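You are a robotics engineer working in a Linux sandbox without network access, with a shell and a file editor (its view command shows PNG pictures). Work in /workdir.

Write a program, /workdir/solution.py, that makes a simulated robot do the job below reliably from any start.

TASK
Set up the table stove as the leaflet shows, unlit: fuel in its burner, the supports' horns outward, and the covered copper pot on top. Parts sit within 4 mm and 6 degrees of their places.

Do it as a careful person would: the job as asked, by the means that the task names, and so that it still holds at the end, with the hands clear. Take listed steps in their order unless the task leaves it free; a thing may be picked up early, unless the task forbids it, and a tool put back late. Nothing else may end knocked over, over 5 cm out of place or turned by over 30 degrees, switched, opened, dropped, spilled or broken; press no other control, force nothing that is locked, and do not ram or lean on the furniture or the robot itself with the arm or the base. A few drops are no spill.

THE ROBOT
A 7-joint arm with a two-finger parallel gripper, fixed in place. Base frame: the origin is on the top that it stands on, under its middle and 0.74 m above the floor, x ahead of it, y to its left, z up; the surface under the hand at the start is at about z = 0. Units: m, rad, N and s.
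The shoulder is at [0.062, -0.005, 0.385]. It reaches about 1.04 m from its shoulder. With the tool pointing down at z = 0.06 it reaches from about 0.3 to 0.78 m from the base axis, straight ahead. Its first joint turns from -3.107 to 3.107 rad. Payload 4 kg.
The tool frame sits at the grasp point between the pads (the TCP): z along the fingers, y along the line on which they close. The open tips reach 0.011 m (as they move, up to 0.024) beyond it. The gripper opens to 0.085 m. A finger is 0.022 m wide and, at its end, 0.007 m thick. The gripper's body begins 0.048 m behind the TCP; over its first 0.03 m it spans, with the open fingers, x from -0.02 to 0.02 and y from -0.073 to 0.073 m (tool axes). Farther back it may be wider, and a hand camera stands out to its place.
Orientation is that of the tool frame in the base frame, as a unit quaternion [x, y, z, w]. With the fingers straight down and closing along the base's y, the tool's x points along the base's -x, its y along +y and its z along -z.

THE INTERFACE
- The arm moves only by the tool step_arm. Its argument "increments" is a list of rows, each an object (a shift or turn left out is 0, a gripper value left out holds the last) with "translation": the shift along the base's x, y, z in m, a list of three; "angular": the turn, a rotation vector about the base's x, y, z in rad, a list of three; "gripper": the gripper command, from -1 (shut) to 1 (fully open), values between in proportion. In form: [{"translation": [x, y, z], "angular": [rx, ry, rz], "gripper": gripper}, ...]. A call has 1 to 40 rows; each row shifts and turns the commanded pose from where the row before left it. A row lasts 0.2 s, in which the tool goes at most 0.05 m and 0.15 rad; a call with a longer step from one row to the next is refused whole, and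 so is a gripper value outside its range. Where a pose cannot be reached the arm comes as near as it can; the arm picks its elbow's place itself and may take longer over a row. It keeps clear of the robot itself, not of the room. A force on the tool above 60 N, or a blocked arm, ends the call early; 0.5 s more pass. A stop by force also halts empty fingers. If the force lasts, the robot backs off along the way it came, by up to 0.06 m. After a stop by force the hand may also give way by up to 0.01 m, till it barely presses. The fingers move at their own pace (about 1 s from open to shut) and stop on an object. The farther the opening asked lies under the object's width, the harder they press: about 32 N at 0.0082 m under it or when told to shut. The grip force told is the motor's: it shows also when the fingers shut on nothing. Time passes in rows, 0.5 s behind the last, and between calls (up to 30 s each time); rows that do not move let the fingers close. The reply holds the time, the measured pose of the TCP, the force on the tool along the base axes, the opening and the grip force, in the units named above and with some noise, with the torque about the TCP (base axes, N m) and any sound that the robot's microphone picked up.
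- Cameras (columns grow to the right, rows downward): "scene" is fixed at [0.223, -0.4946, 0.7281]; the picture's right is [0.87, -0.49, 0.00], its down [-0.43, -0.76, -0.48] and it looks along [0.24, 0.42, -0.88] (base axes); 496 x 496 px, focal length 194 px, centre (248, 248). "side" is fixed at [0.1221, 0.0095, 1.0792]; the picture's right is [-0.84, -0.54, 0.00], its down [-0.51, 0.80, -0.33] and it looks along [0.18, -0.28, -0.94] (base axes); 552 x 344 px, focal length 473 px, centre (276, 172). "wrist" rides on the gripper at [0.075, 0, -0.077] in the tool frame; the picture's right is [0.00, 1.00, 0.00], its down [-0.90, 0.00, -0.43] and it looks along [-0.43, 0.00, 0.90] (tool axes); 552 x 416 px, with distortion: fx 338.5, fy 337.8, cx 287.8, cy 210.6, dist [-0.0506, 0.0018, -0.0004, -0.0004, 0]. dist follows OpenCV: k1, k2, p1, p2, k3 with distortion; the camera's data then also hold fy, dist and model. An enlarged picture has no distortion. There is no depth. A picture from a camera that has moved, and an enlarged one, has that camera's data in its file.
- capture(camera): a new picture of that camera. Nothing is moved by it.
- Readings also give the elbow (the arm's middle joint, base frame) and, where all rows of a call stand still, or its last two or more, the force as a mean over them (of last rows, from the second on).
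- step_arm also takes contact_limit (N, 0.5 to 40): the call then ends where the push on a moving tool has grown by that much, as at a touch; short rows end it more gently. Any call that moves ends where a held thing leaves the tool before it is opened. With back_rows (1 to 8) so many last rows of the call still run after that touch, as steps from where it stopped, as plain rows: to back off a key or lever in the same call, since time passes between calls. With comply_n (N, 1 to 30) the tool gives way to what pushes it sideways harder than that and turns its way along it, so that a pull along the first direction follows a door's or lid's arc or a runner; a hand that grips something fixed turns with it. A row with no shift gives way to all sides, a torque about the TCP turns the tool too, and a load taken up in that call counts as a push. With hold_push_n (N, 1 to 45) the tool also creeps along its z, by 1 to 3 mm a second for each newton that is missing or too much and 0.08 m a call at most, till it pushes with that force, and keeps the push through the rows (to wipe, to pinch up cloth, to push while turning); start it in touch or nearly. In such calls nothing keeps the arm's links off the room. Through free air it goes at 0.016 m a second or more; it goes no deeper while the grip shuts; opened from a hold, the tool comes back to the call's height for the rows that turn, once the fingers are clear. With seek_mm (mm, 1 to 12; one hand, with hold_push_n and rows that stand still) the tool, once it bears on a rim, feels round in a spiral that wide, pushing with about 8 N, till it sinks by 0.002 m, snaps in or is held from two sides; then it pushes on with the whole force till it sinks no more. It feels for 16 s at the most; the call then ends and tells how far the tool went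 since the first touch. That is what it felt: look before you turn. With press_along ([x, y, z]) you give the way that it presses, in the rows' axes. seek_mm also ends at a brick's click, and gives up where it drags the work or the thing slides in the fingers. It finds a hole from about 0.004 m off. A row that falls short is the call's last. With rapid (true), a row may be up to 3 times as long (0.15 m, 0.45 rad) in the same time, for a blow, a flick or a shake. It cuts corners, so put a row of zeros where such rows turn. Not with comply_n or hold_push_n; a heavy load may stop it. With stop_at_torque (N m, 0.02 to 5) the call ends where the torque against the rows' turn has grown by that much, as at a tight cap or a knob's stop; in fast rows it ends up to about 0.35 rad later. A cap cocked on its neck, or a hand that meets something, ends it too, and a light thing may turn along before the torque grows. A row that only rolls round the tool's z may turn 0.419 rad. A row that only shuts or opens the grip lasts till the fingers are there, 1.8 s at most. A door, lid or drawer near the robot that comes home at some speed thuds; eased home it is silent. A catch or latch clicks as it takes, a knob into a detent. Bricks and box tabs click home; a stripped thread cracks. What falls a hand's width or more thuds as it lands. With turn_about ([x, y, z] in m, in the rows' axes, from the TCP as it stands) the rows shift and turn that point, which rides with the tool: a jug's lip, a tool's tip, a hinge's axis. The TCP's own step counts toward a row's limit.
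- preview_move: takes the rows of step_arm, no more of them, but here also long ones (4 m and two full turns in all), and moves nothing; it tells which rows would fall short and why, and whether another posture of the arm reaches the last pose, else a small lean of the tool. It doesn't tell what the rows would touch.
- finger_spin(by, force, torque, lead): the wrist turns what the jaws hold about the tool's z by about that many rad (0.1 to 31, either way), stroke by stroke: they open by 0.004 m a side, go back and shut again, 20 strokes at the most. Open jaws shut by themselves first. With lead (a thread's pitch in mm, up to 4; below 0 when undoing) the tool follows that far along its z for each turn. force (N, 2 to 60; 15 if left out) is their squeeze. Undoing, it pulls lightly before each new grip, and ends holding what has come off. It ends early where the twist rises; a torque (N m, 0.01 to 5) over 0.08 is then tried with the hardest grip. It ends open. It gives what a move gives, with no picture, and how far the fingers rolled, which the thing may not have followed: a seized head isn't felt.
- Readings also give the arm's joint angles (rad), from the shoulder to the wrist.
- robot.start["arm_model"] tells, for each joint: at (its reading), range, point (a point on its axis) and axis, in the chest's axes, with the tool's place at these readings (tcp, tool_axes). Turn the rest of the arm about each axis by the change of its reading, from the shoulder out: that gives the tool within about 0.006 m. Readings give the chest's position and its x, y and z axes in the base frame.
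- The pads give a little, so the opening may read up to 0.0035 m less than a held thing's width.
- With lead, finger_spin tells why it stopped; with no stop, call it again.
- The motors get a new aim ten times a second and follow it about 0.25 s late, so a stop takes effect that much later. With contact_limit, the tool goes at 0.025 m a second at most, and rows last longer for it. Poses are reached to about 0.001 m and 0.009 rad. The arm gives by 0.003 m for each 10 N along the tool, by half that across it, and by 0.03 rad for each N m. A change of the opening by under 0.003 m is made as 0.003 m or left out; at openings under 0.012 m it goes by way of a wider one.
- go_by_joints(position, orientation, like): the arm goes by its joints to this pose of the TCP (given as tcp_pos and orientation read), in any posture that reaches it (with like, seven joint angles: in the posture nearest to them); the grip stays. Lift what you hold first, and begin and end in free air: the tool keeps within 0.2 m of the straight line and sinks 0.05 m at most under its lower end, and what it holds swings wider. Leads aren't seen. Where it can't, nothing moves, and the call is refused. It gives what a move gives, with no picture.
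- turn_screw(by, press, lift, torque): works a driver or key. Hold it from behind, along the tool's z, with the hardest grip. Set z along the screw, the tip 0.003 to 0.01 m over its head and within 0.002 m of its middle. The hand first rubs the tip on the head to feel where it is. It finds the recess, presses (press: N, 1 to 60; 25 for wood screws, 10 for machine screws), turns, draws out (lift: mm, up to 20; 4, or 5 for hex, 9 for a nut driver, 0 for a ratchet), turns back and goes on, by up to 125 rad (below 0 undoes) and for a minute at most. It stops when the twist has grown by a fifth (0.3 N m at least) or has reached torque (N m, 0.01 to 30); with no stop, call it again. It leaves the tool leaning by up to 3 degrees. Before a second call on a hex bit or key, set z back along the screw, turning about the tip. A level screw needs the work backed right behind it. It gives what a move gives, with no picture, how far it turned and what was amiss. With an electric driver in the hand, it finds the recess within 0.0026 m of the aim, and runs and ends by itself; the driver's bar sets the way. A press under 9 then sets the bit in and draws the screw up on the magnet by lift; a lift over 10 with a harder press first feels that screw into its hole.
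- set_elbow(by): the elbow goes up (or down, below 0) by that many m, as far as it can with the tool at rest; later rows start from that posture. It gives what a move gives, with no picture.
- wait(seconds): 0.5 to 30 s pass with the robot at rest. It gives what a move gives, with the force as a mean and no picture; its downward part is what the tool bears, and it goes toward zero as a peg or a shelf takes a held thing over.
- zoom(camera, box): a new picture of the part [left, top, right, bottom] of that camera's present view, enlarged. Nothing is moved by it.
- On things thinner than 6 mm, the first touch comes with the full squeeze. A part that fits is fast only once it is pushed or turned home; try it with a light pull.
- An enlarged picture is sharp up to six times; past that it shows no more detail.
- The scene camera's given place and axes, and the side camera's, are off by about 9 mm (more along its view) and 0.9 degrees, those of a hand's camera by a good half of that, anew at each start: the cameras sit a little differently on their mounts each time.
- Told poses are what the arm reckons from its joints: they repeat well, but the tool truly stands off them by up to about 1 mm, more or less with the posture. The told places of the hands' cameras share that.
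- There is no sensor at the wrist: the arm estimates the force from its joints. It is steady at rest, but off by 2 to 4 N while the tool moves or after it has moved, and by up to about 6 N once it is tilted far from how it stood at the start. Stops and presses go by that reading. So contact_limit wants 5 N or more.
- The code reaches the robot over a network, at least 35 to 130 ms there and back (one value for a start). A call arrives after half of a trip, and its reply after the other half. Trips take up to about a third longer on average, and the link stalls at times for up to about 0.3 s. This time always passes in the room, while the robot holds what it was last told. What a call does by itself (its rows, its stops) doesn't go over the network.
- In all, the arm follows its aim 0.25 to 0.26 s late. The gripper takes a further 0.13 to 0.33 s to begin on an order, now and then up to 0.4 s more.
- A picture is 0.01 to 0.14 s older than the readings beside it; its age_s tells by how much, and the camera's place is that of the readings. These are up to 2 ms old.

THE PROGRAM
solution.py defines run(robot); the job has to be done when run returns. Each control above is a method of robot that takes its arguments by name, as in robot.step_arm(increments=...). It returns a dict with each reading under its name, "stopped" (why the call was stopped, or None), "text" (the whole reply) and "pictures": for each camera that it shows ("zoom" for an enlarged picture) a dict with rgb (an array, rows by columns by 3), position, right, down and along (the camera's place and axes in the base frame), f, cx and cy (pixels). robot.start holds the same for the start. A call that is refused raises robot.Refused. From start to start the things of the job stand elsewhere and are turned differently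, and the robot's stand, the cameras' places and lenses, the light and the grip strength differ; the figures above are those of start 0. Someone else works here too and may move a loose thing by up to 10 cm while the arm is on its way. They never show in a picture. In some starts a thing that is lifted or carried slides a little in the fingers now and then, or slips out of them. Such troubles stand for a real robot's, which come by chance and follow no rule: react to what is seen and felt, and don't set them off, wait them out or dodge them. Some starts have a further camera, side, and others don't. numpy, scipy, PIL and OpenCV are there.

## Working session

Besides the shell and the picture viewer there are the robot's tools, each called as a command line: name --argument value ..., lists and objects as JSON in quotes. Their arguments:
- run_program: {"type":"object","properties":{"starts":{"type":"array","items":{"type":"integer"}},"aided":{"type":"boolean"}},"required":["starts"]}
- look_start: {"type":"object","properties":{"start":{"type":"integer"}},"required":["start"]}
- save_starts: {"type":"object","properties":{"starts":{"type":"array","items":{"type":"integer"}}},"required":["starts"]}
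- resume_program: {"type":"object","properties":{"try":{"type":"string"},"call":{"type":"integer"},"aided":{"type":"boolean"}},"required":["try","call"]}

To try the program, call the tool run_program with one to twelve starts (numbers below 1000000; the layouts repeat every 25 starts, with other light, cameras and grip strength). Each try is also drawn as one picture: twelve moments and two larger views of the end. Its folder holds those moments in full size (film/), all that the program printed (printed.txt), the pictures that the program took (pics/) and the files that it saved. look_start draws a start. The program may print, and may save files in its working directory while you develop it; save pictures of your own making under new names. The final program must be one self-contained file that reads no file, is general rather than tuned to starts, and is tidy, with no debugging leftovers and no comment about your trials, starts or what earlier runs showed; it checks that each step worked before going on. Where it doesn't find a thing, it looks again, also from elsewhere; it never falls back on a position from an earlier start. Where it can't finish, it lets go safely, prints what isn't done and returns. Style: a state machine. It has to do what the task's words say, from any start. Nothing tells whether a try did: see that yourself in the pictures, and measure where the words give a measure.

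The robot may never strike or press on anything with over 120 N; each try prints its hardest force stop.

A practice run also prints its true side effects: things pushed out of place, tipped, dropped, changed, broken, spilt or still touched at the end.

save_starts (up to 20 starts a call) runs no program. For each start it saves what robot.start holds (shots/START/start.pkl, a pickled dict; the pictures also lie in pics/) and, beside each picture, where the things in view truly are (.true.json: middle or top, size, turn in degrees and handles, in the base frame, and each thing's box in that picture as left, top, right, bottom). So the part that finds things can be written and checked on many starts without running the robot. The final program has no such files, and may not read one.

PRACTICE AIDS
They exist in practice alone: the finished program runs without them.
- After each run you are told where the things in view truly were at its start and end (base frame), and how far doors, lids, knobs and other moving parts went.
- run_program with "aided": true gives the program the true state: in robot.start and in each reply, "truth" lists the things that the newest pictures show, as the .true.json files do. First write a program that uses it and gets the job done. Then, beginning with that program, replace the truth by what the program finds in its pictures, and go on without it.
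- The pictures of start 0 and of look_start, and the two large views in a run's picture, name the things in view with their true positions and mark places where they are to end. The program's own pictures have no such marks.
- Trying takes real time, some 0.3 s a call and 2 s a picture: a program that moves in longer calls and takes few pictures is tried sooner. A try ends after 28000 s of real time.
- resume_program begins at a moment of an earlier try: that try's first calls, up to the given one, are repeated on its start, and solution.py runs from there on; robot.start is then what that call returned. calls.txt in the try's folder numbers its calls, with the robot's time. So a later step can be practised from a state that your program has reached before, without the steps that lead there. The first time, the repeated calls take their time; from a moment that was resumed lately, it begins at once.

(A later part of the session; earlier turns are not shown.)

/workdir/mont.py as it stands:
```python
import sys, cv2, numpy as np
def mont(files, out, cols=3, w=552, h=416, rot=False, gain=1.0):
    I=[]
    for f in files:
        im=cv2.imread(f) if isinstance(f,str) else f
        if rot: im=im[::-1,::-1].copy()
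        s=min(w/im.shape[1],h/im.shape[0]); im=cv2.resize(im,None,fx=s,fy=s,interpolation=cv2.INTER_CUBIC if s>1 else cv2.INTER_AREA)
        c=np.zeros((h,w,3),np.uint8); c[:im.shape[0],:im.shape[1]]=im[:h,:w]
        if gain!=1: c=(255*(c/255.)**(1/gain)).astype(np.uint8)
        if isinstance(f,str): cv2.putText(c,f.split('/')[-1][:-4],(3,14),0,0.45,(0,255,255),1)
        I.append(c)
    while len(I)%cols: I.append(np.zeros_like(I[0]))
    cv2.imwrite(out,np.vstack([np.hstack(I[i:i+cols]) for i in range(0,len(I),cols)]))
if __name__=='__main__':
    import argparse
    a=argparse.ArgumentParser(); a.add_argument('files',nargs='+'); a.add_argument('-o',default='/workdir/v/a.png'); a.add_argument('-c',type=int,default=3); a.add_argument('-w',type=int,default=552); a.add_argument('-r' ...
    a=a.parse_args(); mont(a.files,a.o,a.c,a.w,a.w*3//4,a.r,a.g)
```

run_program --starts '[2]' --aided true

```text
start 2: the program ran to its end; ended at 57 s after 40 calls; force stops 0; side effects: none; picture: runs/005_start2/film.png
truly, at the start (base frame, m): stove base middle [0.494, -0.082, 0.021], turned -35.0 degrees; fuel cup middle [0.389, -0.247, 0.012], turned -166.0 degrees; fuel block middle [0.254, -0.243, 0.014], turned -93.0 degrees; flame spreader middle [0.446, 0.184, 0.026], turned -9.0 degrees; pot support middle [0.535, -0.304, 0.05], turned 59.0 degrees; pot support middle [0.571, -0.326, 0.05], turned 59.0 degrees; pot support middle [0.607, -0.348, 0.05], turned 59.0 degrees; pot support middle [0.643, -0.37, 0.05], turned 59.0 degrees; trivet ring middle [0.296, 0.027, 0.007], turned -39.0 degrees; copper pot middle [0.717, -0.244, 0.028], turned -38.0 degrees; wooden pot lid middle [0.221, 0.237, 0.017], turned 21.0 degrees; support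 holder middle [0.589, -0.338, 0.011], turned -31.0 degrees
truly, at the end (base frame, m): stove base middle [0.494, -0.082, 0.021], turned -35.0 degrees; fuel cup middle [0.389, -0.247, 0.012], turned -166.0 degrees; fuel block middle [0.254, -0.243, 0.014], turned -93.0 degrees; flame spreader middle [0.446, 0.184, 0.026], turned -9.0 degrees; pot support middle [0.535, -0.304, 0.05], turned 59.0 degrees; pot support middle [0.571, -0.326, 0.05], turned 59.0 degrees; pot support middle [0.607, -0.348, 0.05], turned 59.0 degrees; pot support middle [0.643, -0.37, 0.05], turned 59.0 degrees; trivet ring middle [0.296, 0.027, 0.007], turned -39.0 degrees; copper pot middle [0.717, -0.244, 0.028], turned -38.0 degrees; wooden pot lid middle [0.221, 0.237, 0.017], turned 21.0 degrees
1], 'yaw': -35.0, 'tilt': 0, 'foot_top_z': [0.0, 0.041]}, {'name': 'fuel cup', 'centre': [0.389, -0.247, 0.012], 'size': [0.05, 0.05, 0.024], 'yaw': -166.0, 'tilt': 0, 'foot_top_z': [0.0, 0.024]}, {'name': 'fuel block', 'centre': [0.254, -0.243, 0.014], 'size': [0.037, 0.037, 0.027], 'yaw': -93.0, 'tilt': 0, 'foot_top_z': [0.0, 0.027]}, {'name': 'flame spreader', 'centre': [0.446, 0.184, 0.026], 'size': [0.07, 0.07, 0.052], 'yaw': -9.0, 'tilt': 0, 'foot_top_z': [0.0, 0.052]}, {'name': 'pot support', 'centre': [0.535, -0.304, 0.05], 'size': [0.032, 0.008, 0.088], 'yaw': 59.0, 'tilt': 0, 'foot_top_z': [0.007, 0.094]}, {'name': 'pot support', 'centre': [0.571, -0.326, 0.05], 'size': [0.032, 0.008, 0.088], 'yaw': 59.0, 'tilt': 0, 'foot_top_z': [0.007, 0.094]}, {'name': 'pot support', 'centre': [0.607, -0.348, 0.05], 'size': [0.032, 0.008, 0.088], 'yaw': 59.0, 'tilt': 0, 'foot_top_z': [0.007, 0.094]}, {'name': 'pot support', 'centre': [0.643, -0.37, 0.05], 'size': [0.032, 0.008, 0.088], 'yaw': 59.0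, 'tilt': 0, 'foot_top_z': [0.007, 0.094]}, {'name': 'trivet ring', 'centre': [0.296, 0.027, 0.007], 'size': [0.14, 0.14, 0.014], 'yaw': -39.0, 'tilt': 0, 'foot_top_z': [0.0, 0.014]}, {'name': 'copper pot', 'centre': [0.717, -0.244, 0.028], 'size': [0.208, 0.148, 0.056], 'yaw': -38.0, 'tilt': 0, 'foot_top_z': [0.0, 0.056]}, {'name': 'wooden pot lid', 'centre': [0.221, 0.237, 0.017], 'size': [0.152, 0.152, 0.034], 'yaw': 21.0, 'tilt': 0, 'foot_top_z': [0.0, 0.034]}], 'pictures': {}}
44.5 [0.4008, 0.0542, 0.2234] [-0.698, 0.716, 0.001, 0.002] [-0.518, 1.592, -2.119, 2.084, 1.3, 2.051, 3.06] [1.5, -2.2, 3.2] 0.0853 0.2 None
45.5 [0.3998, 0.055, 0.2239] [-0.701, 0.713, -0.001, 0.001] [-0.515, 1.588, -2.117, 2.086, 1.297, 2.051, 3.063] [-0.1, -1.0, 3.6] 0.0853 0.1 None
46.4 [0.399, 0.0544, 0.2235] [-0.701, 0.713, -0.001, 0.001] [-0.517, 1.588, -2.119, 2.089, 1.295, 2.049, 3.061] [0.5, -1.2, 3.8] 0.0853 0.0 None
50.9 [0.481, -0.0992, 0.1604] [0.498, 0.867, -0.003, -0.004] [-0.96, 1.367, -1.587, 1.847, 1.363, 1.536, 1.213] [-0.8, 1.1, 2.4] 0.0853 0.1 None
52.1 [0.4794, -0.0997, 0.2609] [0.5, 0.866, 0.001, 0.004] [-0.977, 1.211, -1.733, 1.761, 1.192, 1.649, 1.265] [2.3, 1.0, 3.2] 0.0853 0.2 None
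54.5 [0.3199, 0.0006, 0.1992] [0.866, 0.5, 0.0, 0.001] [-0.937, 0.867, -1.492, 2.361, 1.077, 1.045, -0.215] [0.0, 0.1, 0.7] 0.0853 0.1 None
56.6 [0.321, -0.0005, 0.2001] [0.985, 0.002, -0.172, -0.004] [-0.749, 0.84, -1.15, 2.063, 0.677, 1.164, -0.801] [0.0, -1.8, 1.1] 0.0853 0.0 None
```

```bash
cd /workdir/runs/005_start2; cut -c1-420 printed.txt | head -26; ls . pics/*.png
```

```text
6.5 [0.3301, 0.1792, 0.3194] [0.0, 1.0, 0.0, 0.0] [1.616, 0.916, 1.951, 2.033, -0.829, 1.564, -2.597] [1.6, 0.4, 2.6] 0.0853 0.0 None
8.0 [0.3301, 0.1792, 0.3194] [0.0, 1.0, 0.0, 0.0] [1.616, 0.916, 1.951, 2.033, -0.829, 1.564, -2.597] [1.5, 0.3, 2.6] 0.0853 0.1 None
8.8 [0.3301, 0.1792, 0.3194] [0.0, 1.0, 0.0, 0.0] [1.616, 0.916, 1.951, 2.033, -0.829, 1.564, -2.597] [1.5, 0.4, 2.6] 0.0853 0.1 None
9.6 [0.3301, 0.1792, 0.3194] [0.0, 1.0, 0.0, 0.0] [1.616, 0.916, 1.951, 2.033, -0.829, 1.564, -2.597] [1.5, 0.4, 2.7] 0.0853 0.1 None
10.3 [0.3301, 0.1792, 0.3194] [0.0, 1.0, 0.0, 0.0] [1.616, 0.916, 1.951, 2.033, -0.829, 1.564, -2.597] [1.6, 0.4, 2.5] 0.0853 0.1 None
11.1 [0.3307, 0.1797, 0.3191] [0.0, 1.0, 0.0, 0.0] [1.614, 0.918, 1.95, 2.032, -0.831, 1.564, -2.599] [1.7, 0.7, 1.5] 0.0853 0.0 None
11.9 [0.3307, 0.1797, 0.3191] [0.0, 1.0, 0.0, 0.0] [1.614, 0.918, 1.95, 2.032, -0.831, 1.564, -2.599] [1.4, 0.8, 1.6] 0.0853 0.0 None
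12.7 [0.332, 0.1797, 0.3194] [0.0, 1.0, 0.0, 0.0] [1.611, 0.918, 1.946, 2.028, -0.833, 1.564, -2.597] [1.9, 0.1, 2.0] 0.0853 0.1 None
14.8 [0.3295, 0.1775, 0.3193] [0.403, 0.915, 0.0, -0.001] [1.377, 1.309, 2.297, 2.032, -0.949, 2.051, -3.063] [-1.3, -0.7, 1.8] 0.0853 0.1 None
15.8 [0.3294, 0.1775, 0.3196] [0.403, 0.915, 0.001, -0.002] [1.377, 1.307, 2.297, 2.032, -0.948, 2.049, -3.061] [-1.1, -0.7, 1.6] 0.0853 0.0 None
17.6 [0.3294, 0.1775, 0.3196] [0.403, 0.915, 0.001, -0.002] [1.377, 1.307, 2.297, 2.032, -0.948, 2.049, -3.061] [-1.0, -0.9, 1.7] 0.0512 0.0 None
19.4 [0.3294, 0.1775, 0.3196] [0.403, 0.915, 0.001, -0.002] [1.377, 1.307, 2.297, 2.032, -0.948, 2.049, -3.061] [-1.2, -0.8, 1.7] 0.0252 0.0 None
21.1 [0.3294, 0.1775, 0.3196] [0.403, 0.915, 0.001, -0.002] [1.377, 1.307, 2.297, 2.032, -0.948, 2.049, -3.061] [-1.1, -0.8, 1.8] 0.0 19.5 None
39.6 [0.3302, 0.1799, 0.3198] [-0.357, 0.934, 0.0, 0.0] [-0.115, 0.234, -0.831, 1.981, 0.202, 1.012, 3.061] [-0.5, 0.0, 2.2] 0.0 20.6 None
t: 39.6
tcp_pos: [0.3302, 0.1799, 0.3198]
orientation: [-0.357, 0.934, 0.0, 0.0]
force: [-0.5, 0.0, 2.2]
torque: [-0.11, -0.22, -0.01]
width: 0.0
gripper_force: 20.6
joint angles: [-0.115, 0.234, -0.831, 1.981, 0.202, 1.012, 3.061]
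elbow: [0.151, -0.0179, 0.7949]
chest position: [0.0, -0.0, 0.3847]
chest axes: [[1.0, 0.0, 0.0], [0.0, 1.0, 0.0], [0.0, 0.0, 1.0]]
41.5 [0.3302, 0.1799, 0.3197] [-0.357, 0.934, 0.0, -0.001] [-0.115, 0.234, -0.831, 1.981, 0.202, 1.012, 3.06] [-0.6, 0.0, 2.4] 0.0853 0.1 None
pics/000_scene.png
pics/000_side.png
pics/000_wrist.png
pics/013_zoom.png
pics/014_wrist.png
pics/017_zoom.png
pics/018_wrist.png
pics/020_zoom.png
pics/021_wrist.png
pics/023_zoom.png
pics/024_wrist.png
pics/028_zoom.png
pics/031_zoom.png
pics/033_wrist.png
pics/036_wrist.png
pics/038_wrist.png
pics/041_wrist.png
pics/043_wrist.png
pics/047_wrist.png

.:
calls.txt
film
film.png
log.pkl
pics
printed.txt
solution.py
```

```bash
cd /workdir/runs/005_start2; grep -n "row\|short" printed.txt | cut -c1-700; cat > /workdir/cam.py <<'EOF'
import numpy as np, cv2
from scipy.spatial.transform import Rotation as Rot
def proj(c,P):
    d=np.asarray(P)-c['position']; z=d@c['along']; x=d@c['right']/z; y=d@c['down']/z
    if 'dist' in c:
        k1,k2,p1,p2,k3=c['dist']; r2=x*x+y*y; s=1+k1*r2+k2*r2*r2
        x,y=x*s+2*p1*x*y+p2*(r2+2*x*x), y*s+p1*(r2+2*y*y)+2*p2*x*y
    return np.stack([c['cx']+c['f']*x, c['cy']+c.get('fy',c['f'])*y],-1)
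def plane(c,o,a,b,ra,rb,res,grid=0.01,gamma=1.6):
    A,B=np.meshgrid(np.arange(ra[0],ra[1],res),np.arange(rb[0],rb[1],res))
    uv=proj(c,np.asarray(o)+A[...,None]*np.asarray(a)+B[...,None]*np.asarray(b)).astype(np.float32)-0.5
    im=cv2.remap(np.ascontiguousarray(c['rgb'][...,::-1]),uv[...,0],uv[...,1],cv2.INTER_CUBIC)
    im=(255*(im/255.)**(1/gamma)).astype(np.uint8)
    if grid:
        ov=im.copy()
        for k in range(int(np.ceil(ra[0]/grid)),int(ra[1]/grid)+1):
            x=int(round((k*grid-ra[0])/res)); cv2.line(ov,(x,0),(x,9999),(0,255,255) if k%5==0 else (255,255,0),1)
        for k in range(int(np.ceil(rb[0]/grid)),int(rb[1]/grid)+1):
            y=int(round((k*grid-rb[0])/res)); cv2.line(ov,(0,y),(9999,y),(0,255,255) if k%5==0 else (255,255,0),1)
        im=cv2.addWeighted(im,0.75,ov,0.25,0)
        for k in range(int(np.ceil(ra[0]/grid)),int(ra[1]/grid)+1):
            if k%5==0: cv2.putText(im,'%d'%round(k*grid*1000),(int((k*grid-ra[0])/res),12),0,0.4,(0,0,255),1)
        for k in range(int(np.ceil(rb[0]/grid)),int(rb[1]/grid)+1):
            if k%5==0: cv2.putText(im,'%d'%round(k*grid*1000),(0,int((k*grid-rb[0])/res)),0,0.4,(0,0,255),1)
    return im
EOF
cd /workdir; python3 -c "
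from cam import *; import pickle
L=pickle.load(open('runs/005_start2/log.pkl','rb')); I=[]
for e in L:
    if e['tag'].startswith('hand'):
        R=Rot.from_quat(e['r']['orientation']).as_matrix(); p=np.array(e['r']['tcp_pos'])
        a=R[:,0] if '-48' not in e['tag'] else R[:,1]
        print(e['tag'], (e['pic']['position']-p)@R)
        I.append(plane(e['pic'],p,a,R[:,2],(-0.125,0.125),(-0.22,0.04),0.0005))
e=[e for e in L if e['tag']=='plate'][0]
I.append(cv2.resize(plane(e['pic'],[0,0,0.1],[1,0,0],[0,-1,0],(-0.25,0.25),(-0.26,0.26),0.001),I[0].shape[1::-1]))
cv2.imwrite('v/a.png',np.vstack([np.hstack(I[:3]),np.hstack(I[3:])]))
"
```

```text
27:{'stopped': None, 'text': 'would fall short: row 1 (row 1: joint 7 at its end (1 is at the shoulder); short by 0.207 m and 0.0 rad; no clear posture reaches the last pose from here; it does with the tool turned by [-0.384, -0.349, 0.0] rad about the base axes)', 'would fall short': 'row 1 (row 1: joint 7 at its end (1 is at the shoulder); short by 0.207 m and 0.0 rad; no clear posture reaches the last pose from here; it does with the tool turned by [-0.384, -0.349, 0.0] rad about the base axes)', 'truth': [{'name': 'stove base', 'centre': [0.494, -0.082, 0.021], 'size': [0.19, 0.19, 0.041], 'yaw': -35.0, 'tilt': 0, 'foot_top_z': [0.0, 0.041]}, {'name': 'fuel cup', 'centre': [0.389, -0.247
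28:{'stopped': None, 'text': 'would fall short: row 2, 3 (row 2: joint 6, 7 at its end (1 is at the shoulder); short by 0.002 m and 0.733 rad; another posture of the arm reaches the last pose)', 'would fall short': 'row 2, 3 (row 2: joint 6, 7 at its end (1 is at the shoulder); short by 0.002 m and 0.733 rad; another posture of the arm reaches the last pose)', 'truth': [{'name': 'stove base', 'centre': [0.494, -0.082, 0.021], 'size': [0.19, 0.19, 0.041], 'yaw': -35.0, 'tilt': 0, 'foot_top_z': [0.0, 0.041]}, {'name': 'fuel cup', 'centre': [0.389, -0.247, 0.012], 'size': [0.05, 0.05, 0.024], 'yaw': -166.0, 'tilt': 0, 'foot_top_z': [0.0, 0.024]}, {'name': 'fuel block', 'centre': [0.254, -0.243,
hand-48_1 [ 0.41801441  0.01121096 -0.24953252]
hand-48_0.2 [ 0.41801441  0.01121096 -0.24953252]
hand-48_-0.4 [ 0.41801441  0.01121096 -0.24953252]
hand-48_-1 [ 0.41801441  0.01121096 -0.24953252]
hand42_1 [-0.00395922  0.41591687 -0.25101088]
```

View /workdir/v/a.png

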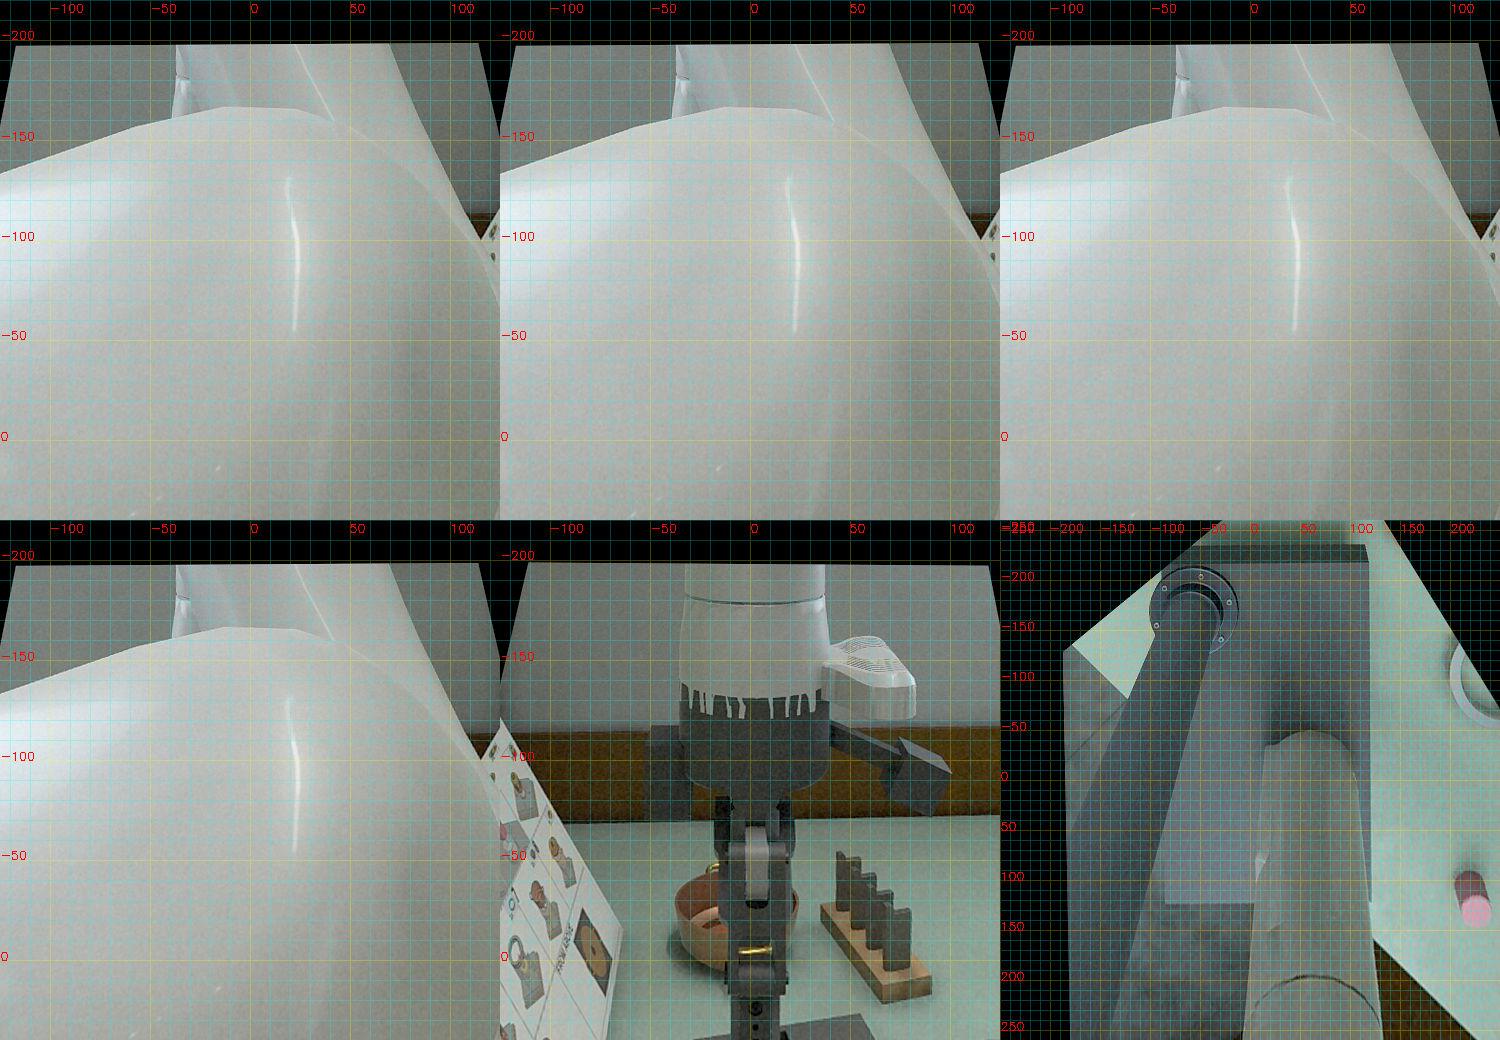

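```bash
cd /workdir; cat > devhead.py <<'EOF'
import numpy as np, cv2, json, pickle, time
from scipy.spatial.transform import Rotation as Rot
AX=np.array([0.06,0,0]); FL=np.diag([1.,-1,-1])
def rz(a): return Rot.from_euler('z',a).as_matrix()
def wrap(a): return (a+np.pi)%(2*np.pi)-np.pi
def hand(yaw,tilt=0):
    "tool x (camera side) towards yaw; tilt>0 swings the fingers toward the camera side"
    return rz(np.radians(yaw))@Rot.from_euler('y',-np.radians(tilt)).as_matrix()@FL
def split(p,R):
    d=p-AX; az=np.arctan2(d[1],d[0]); L=rz(-az)@R; z=L[:,2]
    ax=np.cross([0,0,-1],z); n=np.linalg.norm(ax); tv=ax/n*np.arctan2(n,-z[2]) if n>1e-9 else np.zeros(3)
    S=Rot.from_rotvec(-tv).as_matrix()@L@FL
    return np.array([np.hypot(d[0],d[1]),az,p[2],tv[0],tv[1],np.arctan2(S[1,0],S[0,0])])
def join(c):
    return AX+[c[0]*np.cos(c[1]),c[0]*np.sin(c[1]),c[2]], rz(c[1])@Rot.from_rotvec([c[3],c[4],0]).as_matrix()@rz(c[5])@FL
class D:
    def __init__(s, robot): s.robot=robot; s.r=robot.start; s.log=[]
    def pose(s): return np.array(s.r['tcp_pos']), Rot.from_quat(s.r['orientation']).as_matrix()
    def go(s,p,R,g=None,v=0.04,**kw):
        a=split(*s.pose()); b=split(np.array(p,float),R); q=s.r['joint angles']
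        guess=-q[6]; a[5]=guess+wrap(a[5]-guess)
        d=b-a
        n=int(max(np.linalg.norm([d[0],d[1]*max(a[0],b[0]),d[2]])/v,(abs(d[1]+d[5])+np.hypot(d[3],d[4]))/0.135))+1
        P=[join(a+d*k/n) for k in range(n+1)]
        rows=[{'translation':list(P[k+1][0]-P[k][0]),'angular':list(Rot.from_matrix(P[k+1][1]@P[k][1].T).as_rotvec())} for k in range(n)]
        if g is not None: rows[0]['gripper']=g
        for k in range(0,n,40): s.r=s.robot.step_arm(increments=rows[k:k+40],**kw)
        s.show('go spin %.2f err %s'%(b[5],np.round(1000*(s.pose()[0]-p),1)))
    def shift(s,d,v=0.02,**kw):
        d=np.array(d,float); n=int(np.linalg.norm(d)/v)+1
        s.r=s.robot.step_arm(increments=[{'translation':list(d/n)}]*n,**kw); s.show('shift')
    def show(s,m=''): print(m,s.r['t'], s.r['tcp_pos'], s.r['joint angles'], s.r['force'], s.r['torque'], s.r['width'], s.r['gripper_force'], s.r['stopped'])
    def grip(s,g):
        s.r = s.robot.step_arm(increments=[{'gripper':g}]); s.show('grip')
    def snap(s, tag, cam='wrist'):
        r=s.robot.capture(camera=cam)
        s.log.append(dict(tag=tag,pic=r['pictures'][cam],r={k:v for k,v in s.r.items() if k!='pictures'},truth=r.get('truth'))); return r['pictures'][cam]
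    def zoom_at(s, tag, cam, p, half):
        c = s.robot.start['pictures'][cam]
        if cam=='wrist': c=s.snap(tag+'_full')
        d = np.array(p)-c['position']; z=d@c['along']
        u=c['cx']+c['f']*(d@c['right'])/z; v=c['cy']+c['f']*(d@c['down'])/z
        h=c['f']*half/z; H,W=c['rgb'].shape[:2]; k=H/W
        r=s.robot.zoom(camera=cam, box=[max(0,u-h),max(0,v-h*k),min(W,u+h),min(H,v+h*k)])
        s.log.append(dict(tag=tag,pic=r['pictures']['zoom'],r={k:v for k,v in s.r.items() if k!='pictures'},truth=r.get('truth')))
    def save(s): pickle.dump(s.log,open('log.pkl','wb'))
    def aim(s,target,yaw,tilt,dist,g=None):
        R=hand(yaw,tilt); al=R@np.array([-0.43,0,0.903]); al=R@np.array([-0.53,0,0.848])
        s.go(np.array(target)-al*dist-R@np.array([0.075,0,-0.077]),R,g)
EOF
cp devhead.py solution.py; cat >> solution.py <<'EOF'
def run(robot):
    d=D(robot)
    d.go([0.33,0.18,0.38],hand(-48))
    d.r=robot.set_elbow(by=0.3); d.show('elbow'); print(d.r['text'])
    for g in (1,0.2,-0.4,-0.8):
        d.grip(g); d.zoom_at(f'hand_{g}','scene',[0.33,0.18,0.44],0.14); d.snap(f'fing{g}')
    d.grip(1)
    B=[0.494,-0.082,0.037]
    for yaw,tilt,dist in ((-130,10,0.22),(-50,10,0.22),(30,10,0.22),(110,10,0.22),(110,25,0.32),(0,-15,0.25)):
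        d.aim(B,yaw,tilt,dist); d.snap('base')
    d.aim(B,-35,25,0.22); d.zoom_at('basez','wrist',B,0.1)
    d.aim(B,-35,-20,0.22); d.zoom_at('basez','wrist',B,0.05)
    # a support: by its edges
    S=np.array([0.535,-0.304,0.05])
    d.go([0.535,-0.304,0.2],hand(-31),0.3); d.snap('rack')
    d.go([0.535,-0.304,0.13],hand(-31)); d.snap('rack')
    d.go([0.535,-0.304,0.085],hand(-31)); d.snap('rack')
    d.grip(-1); d.snap('held')
    d.shift([0,0,0.1]); d.snap('held'); d.zoom_at('rackz','wrist',[0.535,-0.304,0.06],0.06)
    d.go([0.33,0.18,0.53],hand(-48)); d.zoom_at('sup','scene',[0.33,0.18,0.505],0.06)
    d.go([0.33,0.18,0.53],hand(42)); d.zoom_at('sup','scene',[0.33,0.18,0.505],0.06)
    d.save()
EOF
```

```text
(no output)
```

run_program --starts '[2]' --aided true

```text
start 2: the program crashed; ended at 27 s after 45 calls; force stops 0; side effects: none; picture: runs/006_start2/film.png
truly, at the start (base frame, m): stove base middle [0.494, -0.082, 0.021], turned -35.0 degrees; fuel cup middle [0.389, -0.247, 0.012], turned -166.0 degrees; fuel block middle [0.254, -0.243, 0.014], turned -93.0 degrees; flame spreader middle [0.446, 0.184, 0.026], turned -9.0 degrees; pot support middle [0.535, -0.304, 0.05], turned 59.0 degrees; pot support middle [0.571, -0.326, 0.05], turned 59.0 degrees; pot support middle [0.607, -0.348, 0.05], turned 59.0 degrees; pot support middle [0.643, -0.37, 0.05], turned 59.0 degrees; trivet ring middle [0.296, 0.027, 0.007], turned -39.0 degrees; copper pot middle [0.717, -0.244, 0.028], turned -38.0 degrees; wooden pot lid middle [0.221, 0.237, 0.017], turned 21.0 degrees; support holder middle [0.589, -0.338, 0.011], turned -31.0 degrees
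truly, at the end (base frame, m): stove base middle [0.494, -0.082, 0.021], turned -35.0 degrees; fuel cup middle [0.389, -0.247, 0.012], turned -166.0 degrees; fuel block middle [0.254, -0.243, 0.014], turned -93.0 degrees; flame spreader middle [0.446, 0.184, 0.026], turned -9.0 degrees; pot support middle [0.535, -0.304, 0.05], turned 59.0 degrees; pot support middle [0.571, -0.326, 0.05], turned 59.0 degrees; pot support middle [0.607, -0.348, 0.05], turned 59.0 degrees; pot support middle [0.643, -0.37, 0.05], turned 59.0 degrees; trivet ring middle [0.296, 0.027, 0.007], turned -39.0 degrees; copper pot middle [0.717, -0.244, 0.028], turned -38.0 degrees; wooden pot lid middle [0.221, 0.237, 0.017], turned 21.0 degrees; leaflet middle [0.76, 0.046, 0.133], turned -46.0 degrees; support holder middle [0.589, -0.338, 0.011], turned -31.0 degrees
53 0.1 None
go spin 2.06 err [ 0.1 -0.1 -0.2] 17.1 [0.4866, -0.0615, 0.1519] [0.511, 1.37, 1.625, 1.827, -1.344, 1.745, -3.042] [0.7, 0.0, 2.8] [0.09, -0.17, 0.16] 0.0853 0.0 None
go spin 2.10 err [-1.9  0.1 -0.3] 18.5 [0.4909, -0.0785, 0.2528] [0.288, 1.216, 1.618, 1.56, -1.19, 2.047, -3.063] [1.0, 0.4, 0.0] [0.12, -0.1, 0.14] 0.0853 0.0 None
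go spin 0.16 err [-93.6   3.5  99.9] 19.4 [0.4909, -0.0785, 0.2524] [0.286, 1.216, 1.618, 1.56, -1.19, 2.049, -3.061] [1.1, 0.4, 0.0] [0.11, -0.1, 0.14] 0.0853 0.1 None
go spin -0.43 err [ 2.7 -2.4 98.2] 20.2 [0.4897, -0.0795, 0.2521] [0.284, 1.216, 1.618, 1.566, -1.19, 2.047, -3.063] [1.0, -1.3, 0.7] [0.35, 0.03, 0.1] 0.0853 0.2 None
go spin -0.36 err [-67.6  45.8 125.4] 21.2 [0.4891, -0.0801, 0.2511] [0.284, 1.216, 1.618, 1.573, -1.192, 2.044, -3.065] [1.9, 0.4, -0.4] [0.29, -0.02, 0.15] 0.0853 0.0 None
go spin 0.03 err [-46.2 223.7  50.8] 22.6 [0.4888, -0.0803, 0.2508] [0.284, 1.216, 1.618, 1.574, -1.19, 2.044, -3.065] [1.8, -0.8, 0.0] [0.32, -0.04, 0.02] 0.0547 0.0 None
go spin 0.03 err [-47.3 223.3 120. ] 23.5 [0.4877, -0.0807, 0.25] [0.288, 1.227, 1.635, 1.587, -1.201, 2.049, -3.058] [1.0, -1.9, 1.2] [0.38, -0.07, 0.06] 0.0552 0.0 None
go spin 0.03 err [-48.2 222.7 165. ] 24.4 [0.4868, -0.0813, 0.25] [0.288, 1.227, 1.635, 1.59, -1.199, 2.047, -3.054] [0.8, -1.8, 1.2] [0.46, 0.13, 0.04] 0.0552 0.0 None
grip 26.2 [0.487, -0.0816, 0.2491] [0.288, 1.227, 1.634, 1.59, -1.201, 2.047, -3.054] [-0.3, -2.0, 2.1] [0.44, -0.34, -0.02] 0.0 19.6 None
shift 27.1 [0.4863, -0.0821, 0.2586] [0.286, 1.211, 1.641, 1.581, -1.185, 2.056, -3.06] [-0.4, -0.5, 1.6] [0.21, -0.15, 0.0] 0.0 19.8 None
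Traceback (most recent call last):
  File "solution.py", line 68, in run
    d.shift([0,0,0.1]); d.snap('held'); d.zoom_at('rackz','wrist',[0.535,-0.304,0.06],0.06)
                                        ~~~~~~~~~^^^^^^^^^^^^^^^^^^^^^^^^^^^^^^^^^^^^^^^^^^
  File "solution.py", line 44, in zoom_at
    r=s.robot.zoom(camera=cam, box=[max(0,u-h),max(0,v-h*k),min(W,u+h),min(H,v+h*k)])
Refused: 441.98421258764245 is not a number from 0 to 416
```

```bash
cd /workdir/runs/006_start2; cut -c1-220 printed.txt | head -28
```

```text
go spin -1.43 err [  73.5 -287.2  -50.5] 3.9 [0.4035, -0.1072, 0.3295] [0.483, 1.286, 2.238, 1.916, -1.025, 2.049, -3.061] [0.3, 0.9, 1.6] [0.08, -0.13, 0.19] 0.0853 0.1 None
elbow 4.8 [0.4029, -0.1079, 0.3295] [0.48, 1.285, 2.236, 1.916, -1.025, 2.049, -3.06] [0.1, 1.0, 1.7] [0.03, -0.13, 0.2] 0.0853 0.0 None
t: 4.8
tcp_pos: [0.4029, -0.1079, 0.3295]
orientation: [0.714, 0.7, 0.001, 0.002]
force: [0.1, 1.0, 1.7]
torque: [0.03, -0.13, 0.2]
width: 0.0853
gripper_force: 0.0
joint angles: [0.48, 1.285, 2.236, 1.916, -1.025, 2.049, -3.06]
elbow: [0.4269, 0.173, 0.499]
out of reach, approached as far as the arm can: row 1
chest position: [0.0, -0.0, 0.3847]
chest axes: [[1.0, 0.0, 0.0], [0.0, 1.0, 0.0], [0.0, 0.0, 1.0]]
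grip 5.6 [0.4029, -0.1079, 0.3295] [0.48, 1.285, 2.236, 1.916, -1.025, 2.049, -3.061] [0.3, 1.0, 1.7] [0.08, -0.14, 0.19] 0.0853 0.1 None
grip 7.3 [0.4029, -0.1079, 0.3294] [0.48, 1.285, 2.236, 1.916, -1.025, 2.049, -3.061] [0.2, 0.9, 1.7] [0.07, -0.17, 0.19] 0.0512 0.0 None
grip 8.9 [0.4029, -0.1079, 0.3294] [0.48, 1.285, 2.236, 1.916, -1.025, 2.049, -3.061] [0.2, 1.0, 1.8] [0.05, -0.14, 0.18] 0.0252 0.1 None
grip 10.4 [0.4029, -0.1079, 0.3293] [0.48, 1.285, 2.236, 1.916, -1.025, 2.049, -3.061] [0.2, 1.1, 1.5] [0.03, -0.14, 0.2] 0.0084 0.1 None
grip 12.6 [0.4029, -0.1078, 0.3293] [0.48, 1.285, 2.236, 1.916, -1.025, 2.049, -3.061] [0.2, 1.0, 1.7] [0.04, -0.14, 0.18] 0.0853 0.0 None
go spin -2.04 err [-77.9  -9.7 177.1] 13.4 [0.402, -0.1085, 0.3292] [0.48, 1.285, 2.236, 1.918, -1.023, 2.047, -3.058] [0.4, 0.3, 0.8] [0.1, -0.14, 0.2] 0.0853 0.1 None
go spin -0.66 err [-106.7  -10.3  176.1] 14.2 [0.4014, -0.1091, 0.3282] [0.476, 1.286, 2.236, 1.922, -1.023, 2.046, -3.061] [-0.8, -0.5, 1.1] [0.07, -0.19, 0.03] 0.0853 0.0 None
go spin 0.68 err [-111.6  -38.   174.7] 15.1 [0.4014, -0.109, 0.3268] [0.476, 1.288, 2.234, 1.923, -1.025, 2.044, -3.061] [-1.0, -0.5, 2.1] [0.25, -0.09, 0.0] 0.0853 0.1 None
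go spin 2.06 err [ 0.1 -0.1 -0.2] 17.1 [0.4866, -0.0615, 0.1519] [0.511, 1.37, 1.625, 1.827, -1.344, 1.745, -3.042] [0.7, 0.0, 2.8] [0.09, -0.17, 0.16] 0.0853 0.0 None
go spin 2.10 err [-1.9  0.1 -0.3] 18.5 [0.4909, -0.0785, 0.2528] [0.288, 1.216, 1.618, 1.56, -1.19, 2.047, -3.063] [1.0, 0.4, 0.0] [0.12, -0.1, 0.14] 0.0853 0.0 None
go spin 0.16 err [-93.6   3.5  99.9] 19.4 [0.4909, -0.0785, 0.2524] [0.286, 1.216, 1.618, 1.56, -1.19, 2.049, -3.061] [1.1, 0.4, 0.0] [0.11, -0.1, 0.14] 0.0853 0.1 None
go spin -0.43 err [ 2.7 -2.4 98.2] 20.2 [0.4897, -0.0795, 0.2521] [0.284, 1.216, 1.618, 1.566, -1.19, 2.047, -3.063] [1.0, -1.3, 0.7] [0.35, 0.03, 0.1] 0.0853 0.2 None
go spin -0.36 err [-67.6  45.8 125.4] 21.2 [0.4891, -0.0801, 0.2511] [0.284, 1.216, 1.618, 1.573, -1.192, 2.044, -3.065] [1.9, 0.4, -0.4] [0.29, -0.02, 0.15] 0.0853 0.0 None
go spin 0.03 err [-46.2 223.7  50.8] 22.6 [0.4888, -0.0803, 0.2508] [0.284, 1.216, 1.618, 1.574, -1.19, 2.044, -3.065] [1.8, -0.8, 0.0] [0.32, -0.04, 0.02] 0.0547 0.0 None
```

```bash
cd /workdir; sed -i 's/guess=-q\[6\]/guess=q[6]/' devhead.py solution.py
```

```text
(no output)
```

run_program --starts '[2]' --aided true

```text
start 2: the program ran to its end; ended at 55 s after 49 calls; force stops 0; side effects: stove support is still touched; picture: runs/007_start2/film.png
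truly, at the start (base frame, m): stove base middle [0.494, -0.082, 0.021], turned -35.0 degrees; fuel cup middle [0.389, -0.247, 0.012], turned -166.0 degrees; fuel block middle [0.254, -0.243, 0.014], turned -93.0 degrees; flame spreader middle [0.446, 0.184, 0.026], turned -9.0 degrees; pot support middle [0.535, -0.304, 0.05], turned 59.0 degrees; pot support middle [0.571, -0.326, 0.05], turned 59.0 degrees; pot support middle [0.607, -0.348, 0.05], turned 59.0 degrees; pot support middle [0.643, -0.37, 0.05], turned 59.0 degrees; trivet ring middle [0.296, 0.027, 0.007], turned -39.0 degrees; copper pot middle [0.717, -0.244, 0.028], turned -38.0 degrees; wooden pot lid middle [0.221, 0.237, 0.017], turned 21.0 degrees; support holder middle [0.589, -0.338, 0.011], turned -31.0 degrees
truly, at the end (base frame, m): stove base middle [0.494, -0.082, 0.021], turned -35.0 degrees; fuel cup middle [0.389, -0.247, 0.012], turned -166.0 degrees; fuel block middle [0.254, -0.243, 0.014], turned -93.0 degrees; flame spreader middle [0.446, 0.184, 0.026], turned -9.0 degrees; pot support middle [0.331, 0.181, 0.495], turned 132.0 degrees; pot support middle [0.571, -0.326, 0.05], turned 59.0 degrees; pot support middle [0.607, -0.348, 0.05], turned 59.0 degrees; pot support middle [0.643, -0.37, 0.05], turned 59.0 degrees; trivet ring middle [0.296, 0.027, 0.007], turned -39.0 degrees; copper pot middle [0.717, -0.244, 0.028], turned -38.0 degrees; wooden pot lid middle [0.221, 0.237, 0.017], turned 21.0 degrees
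0.0853 0.0 None
go spin -2.04 err [0.8 1.  1.1] 16.7 [0.4807, -0.0978, 0.1532] [-0.201, 0.698, -0.115, 1.799, 0.323, 0.768, -2.4] [0.1, -1.4, 0.7] [0.33, -0.08, -0.05] 0.0853 0.1 None
go spin -0.66 err [-0.7 -0.8 -0.2] 20.5 [0.5074, -0.0996, 0.1519] [-0.445, 0.693, -0.438, 1.925, 0.77, 0.583, -1.414] [0.3, 0.1, 1.5] [0.09, -0.19, 0.1] 0.0853 0.1 None
go spin 0.68 err [ 0.2 -0.2 -0.2] 23.5 [0.5132, -0.0712, 0.1519] [-0.834, 0.881, -0.935, 1.922, 0.981, 0.684, -0.106] [-0.1, -3.5, 4.0] [0.61, -0.16, 0.05] 0.0853 0.0 None
go spin 2.06 err [ 0.4 -0.1 -0.9] 26.8 [0.4869, -0.0615, 0.1512] [-0.916, 1.145, -1.258, 1.78, 1.021, 1.141, 1.26] [1.6, -1.4, 1.9] [0.25, 0.18, -0.06] 0.0853 0.1 None
go spin 2.10 err [-0.1  0.2  0.1] 28.2 [0.4927, -0.0784, 0.2532] [-1.018, 1.166, -1.433, 1.487, 0.714, 1.457, 1.541] [-0.2, -2.6, 2.1] [0.42, -0.24, 0.02] 0.0853 0.1 None
go spin 0.16 err [0.2 0.9 0.4] 32.4 [0.5847, -0.0811, 0.1529] [-0.436, 1.082, -0.691, 1.161, 0.606, 1.372, -0.253] [0.2, -0.6, 1.1] [0.19, -0.02, 0.03] 0.0853 0.1 None
go spin -0.43 err [-1.1 -0.4 -0.4] 35.6 [0.4859, -0.0775, 0.1535] [0.466, 0.661, 0.674, 2.299, 1.075, -0.188, -1.684] [2.6, 0.7, 2.1] [0.11, 0.38, -0.03] 0.0853 0.0 None
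go spin -0.36 err [ 0.7 -0.5  0.5] 38.5 [0.5574, -0.1264, 0.1262] [-0.604, 1.138, -0.674, 1.157, 0.471, 1.344, -0.632] [-0.8, -1.0, 1.9] [0.2, -0.4, 0.0] 0.0853 0.1 None
go spin 0.03 err [-0.5  0.1  0.2] 40.4 [0.5345, -0.3039, 0.2002] [-0.925, 0.913, -0.707, 1.335, 0.611, 1.114, -0.401] [-0.9, -0.1, 1.4] [0.14, -0.3, -0.03] 0.0552 0.2 None
go spin 0.03 err [ 0.7  0.5 -0.3] 41.5 [0.5357, -0.3035, 0.1297] [-0.895, 1.004, -0.635, 1.382, 0.656, 0.97, -0.438] [1.8, -1.5, 2.4] [0.35, 0.17, 0.13] 0.0552 0.1 None
go spin 0.03 err [-0.6 -0.2  0. ] 42.6 [0.5344, -0.3042, 0.085] [-0.895, 1.077, -0.62, 1.395, 0.707, 0.897, -0.457] [1.2, -0.6, 3.8] [0.32, -0.06, 0.1] 0.0552 0.1 None
grip 44.2 [0.5341, -0.3042, 0.0848] [-0.895, 1.077, -0.618, 1.396, 0.707, 0.894, -0.457] [1.6, 0.0, 3.6] [0.3, 0.03, 0.07] 0.0316 26.9 None
shift 46.1 [0.5342, -0.3049, 0.1852] [-0.927, 0.934, -0.698, 1.347, 0.62, 1.082, -0.396] [-0.3, -0.2, 2.2] [0.16, -0.29, -0.04] 0.0316 26.6 None
go spin -1.43 err [ 0.6 -0.2 -1.3] 51.7 [0.3306, 0.1798, 0.5287] [-0.241, 0.08, -0.904, 1.415, 0.068, 1.677, -1.489] [0.6, 2.8, 2.1] [-0.29, 0.03, 0.23] 0.0316 27.0 None
go spin 0.15 err [ 0.   0.6 -0.4] 54.7 [0.33, 0.1806, 0.5296] [-0.436, 0.129, -1.18, 1.407, 0.129, 1.688, 0.007] [0.5, 0.3, 0.1] [0.31, 0.18, 0.2] 0.0316 27.2 None
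```

```bash
cd /workdir; cut -c1-200 runs/007_start2/printed.txt | head -14; python3 -c "
from cam import *; import pickle
L=pickle.load(open('runs/007_start2/log.pkl','rb')); I=[]
for e in L:
    R=Rot.from_quat(e['r']['orientation']).as_matrix(); p=np.array(e['r']['tcp_pos'])
    if e['tag'].startswith('hand'):
        I.append(plane(e['pic'],p,R[:,1],R[:,2],(-0.09,0.09),(-0.14,0.04),0.00036,gamma=2))
    if e['tag']=='sup':
        c=(e['pic']['position']-p)@R; print(c)
        I.append(plane(e['pic'],p,R[:,1] if abs(c[0])>abs(c[1]) else R[:,0],R[:,2],(-0.05,0.05),(-0.02,0.08),0.0002,gamma=2))
I=[cv2.resize(i,(500,500)) for i in I]
cv2.imwrite('v/a.png',np.vstack([np.hstack(I[:3]),np.hstack(I[3:])]))
from mont import mont
mont([e['pic']['rgb'][...,::-1].copy() for e in L if e['tag'] in ('rack','held','rackz')],'v/b.png',3,500,376,gain=1.4)
"
```

```text
go spin -1.43 err [-0.3 -0.1  0.3] 4.3 [0.3297, 0.1799, 0.3803] [-0.049, 0.12, -0.703, 1.85, 0.086, 1.203, -1.522] [2.1, -1.7, 2.0] [0.33, 0.07, 0.04] 0.0853 0.1 None
elbow 5.2 [0.3302, 0.1796, 0.3802] [-0.051, 0.12, -0.703, 1.85, 0.084, 1.203, -1.52] [2.2, -1.6, 1.9] [0.3, 0.06, 0.06] 0.0853 0.1 None
t: 5.2
tcp_pos: [0.3302, 0.1796, 0.3802]
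orientation: [0.913, -0.408, 0.0, 0.001]
force: [2.2, -1.6, 1.9]
torque: [0.3, 0.06, 0.06]
width: 0.0853
gripper_force: 0.1
joint angles: [-0.051, 0.12, -0.703, 1.85, 0.084, 1.203, -1.52]
elbow: [0.1061, -0.0092, 0.803]
out of reach, approached as far as the arm can: row 1
chest position: [0.0, -0.0, 0.3847]
chest axes: [[1.0, 0.0, 0.0], [0.0, 1.0, 0.0], [0.0, 0.0, 1.0]]
[-0.41586218 -0.00609004 -0.04415932]
[ 0.0039558  -0.41467765 -0.04529014]
```

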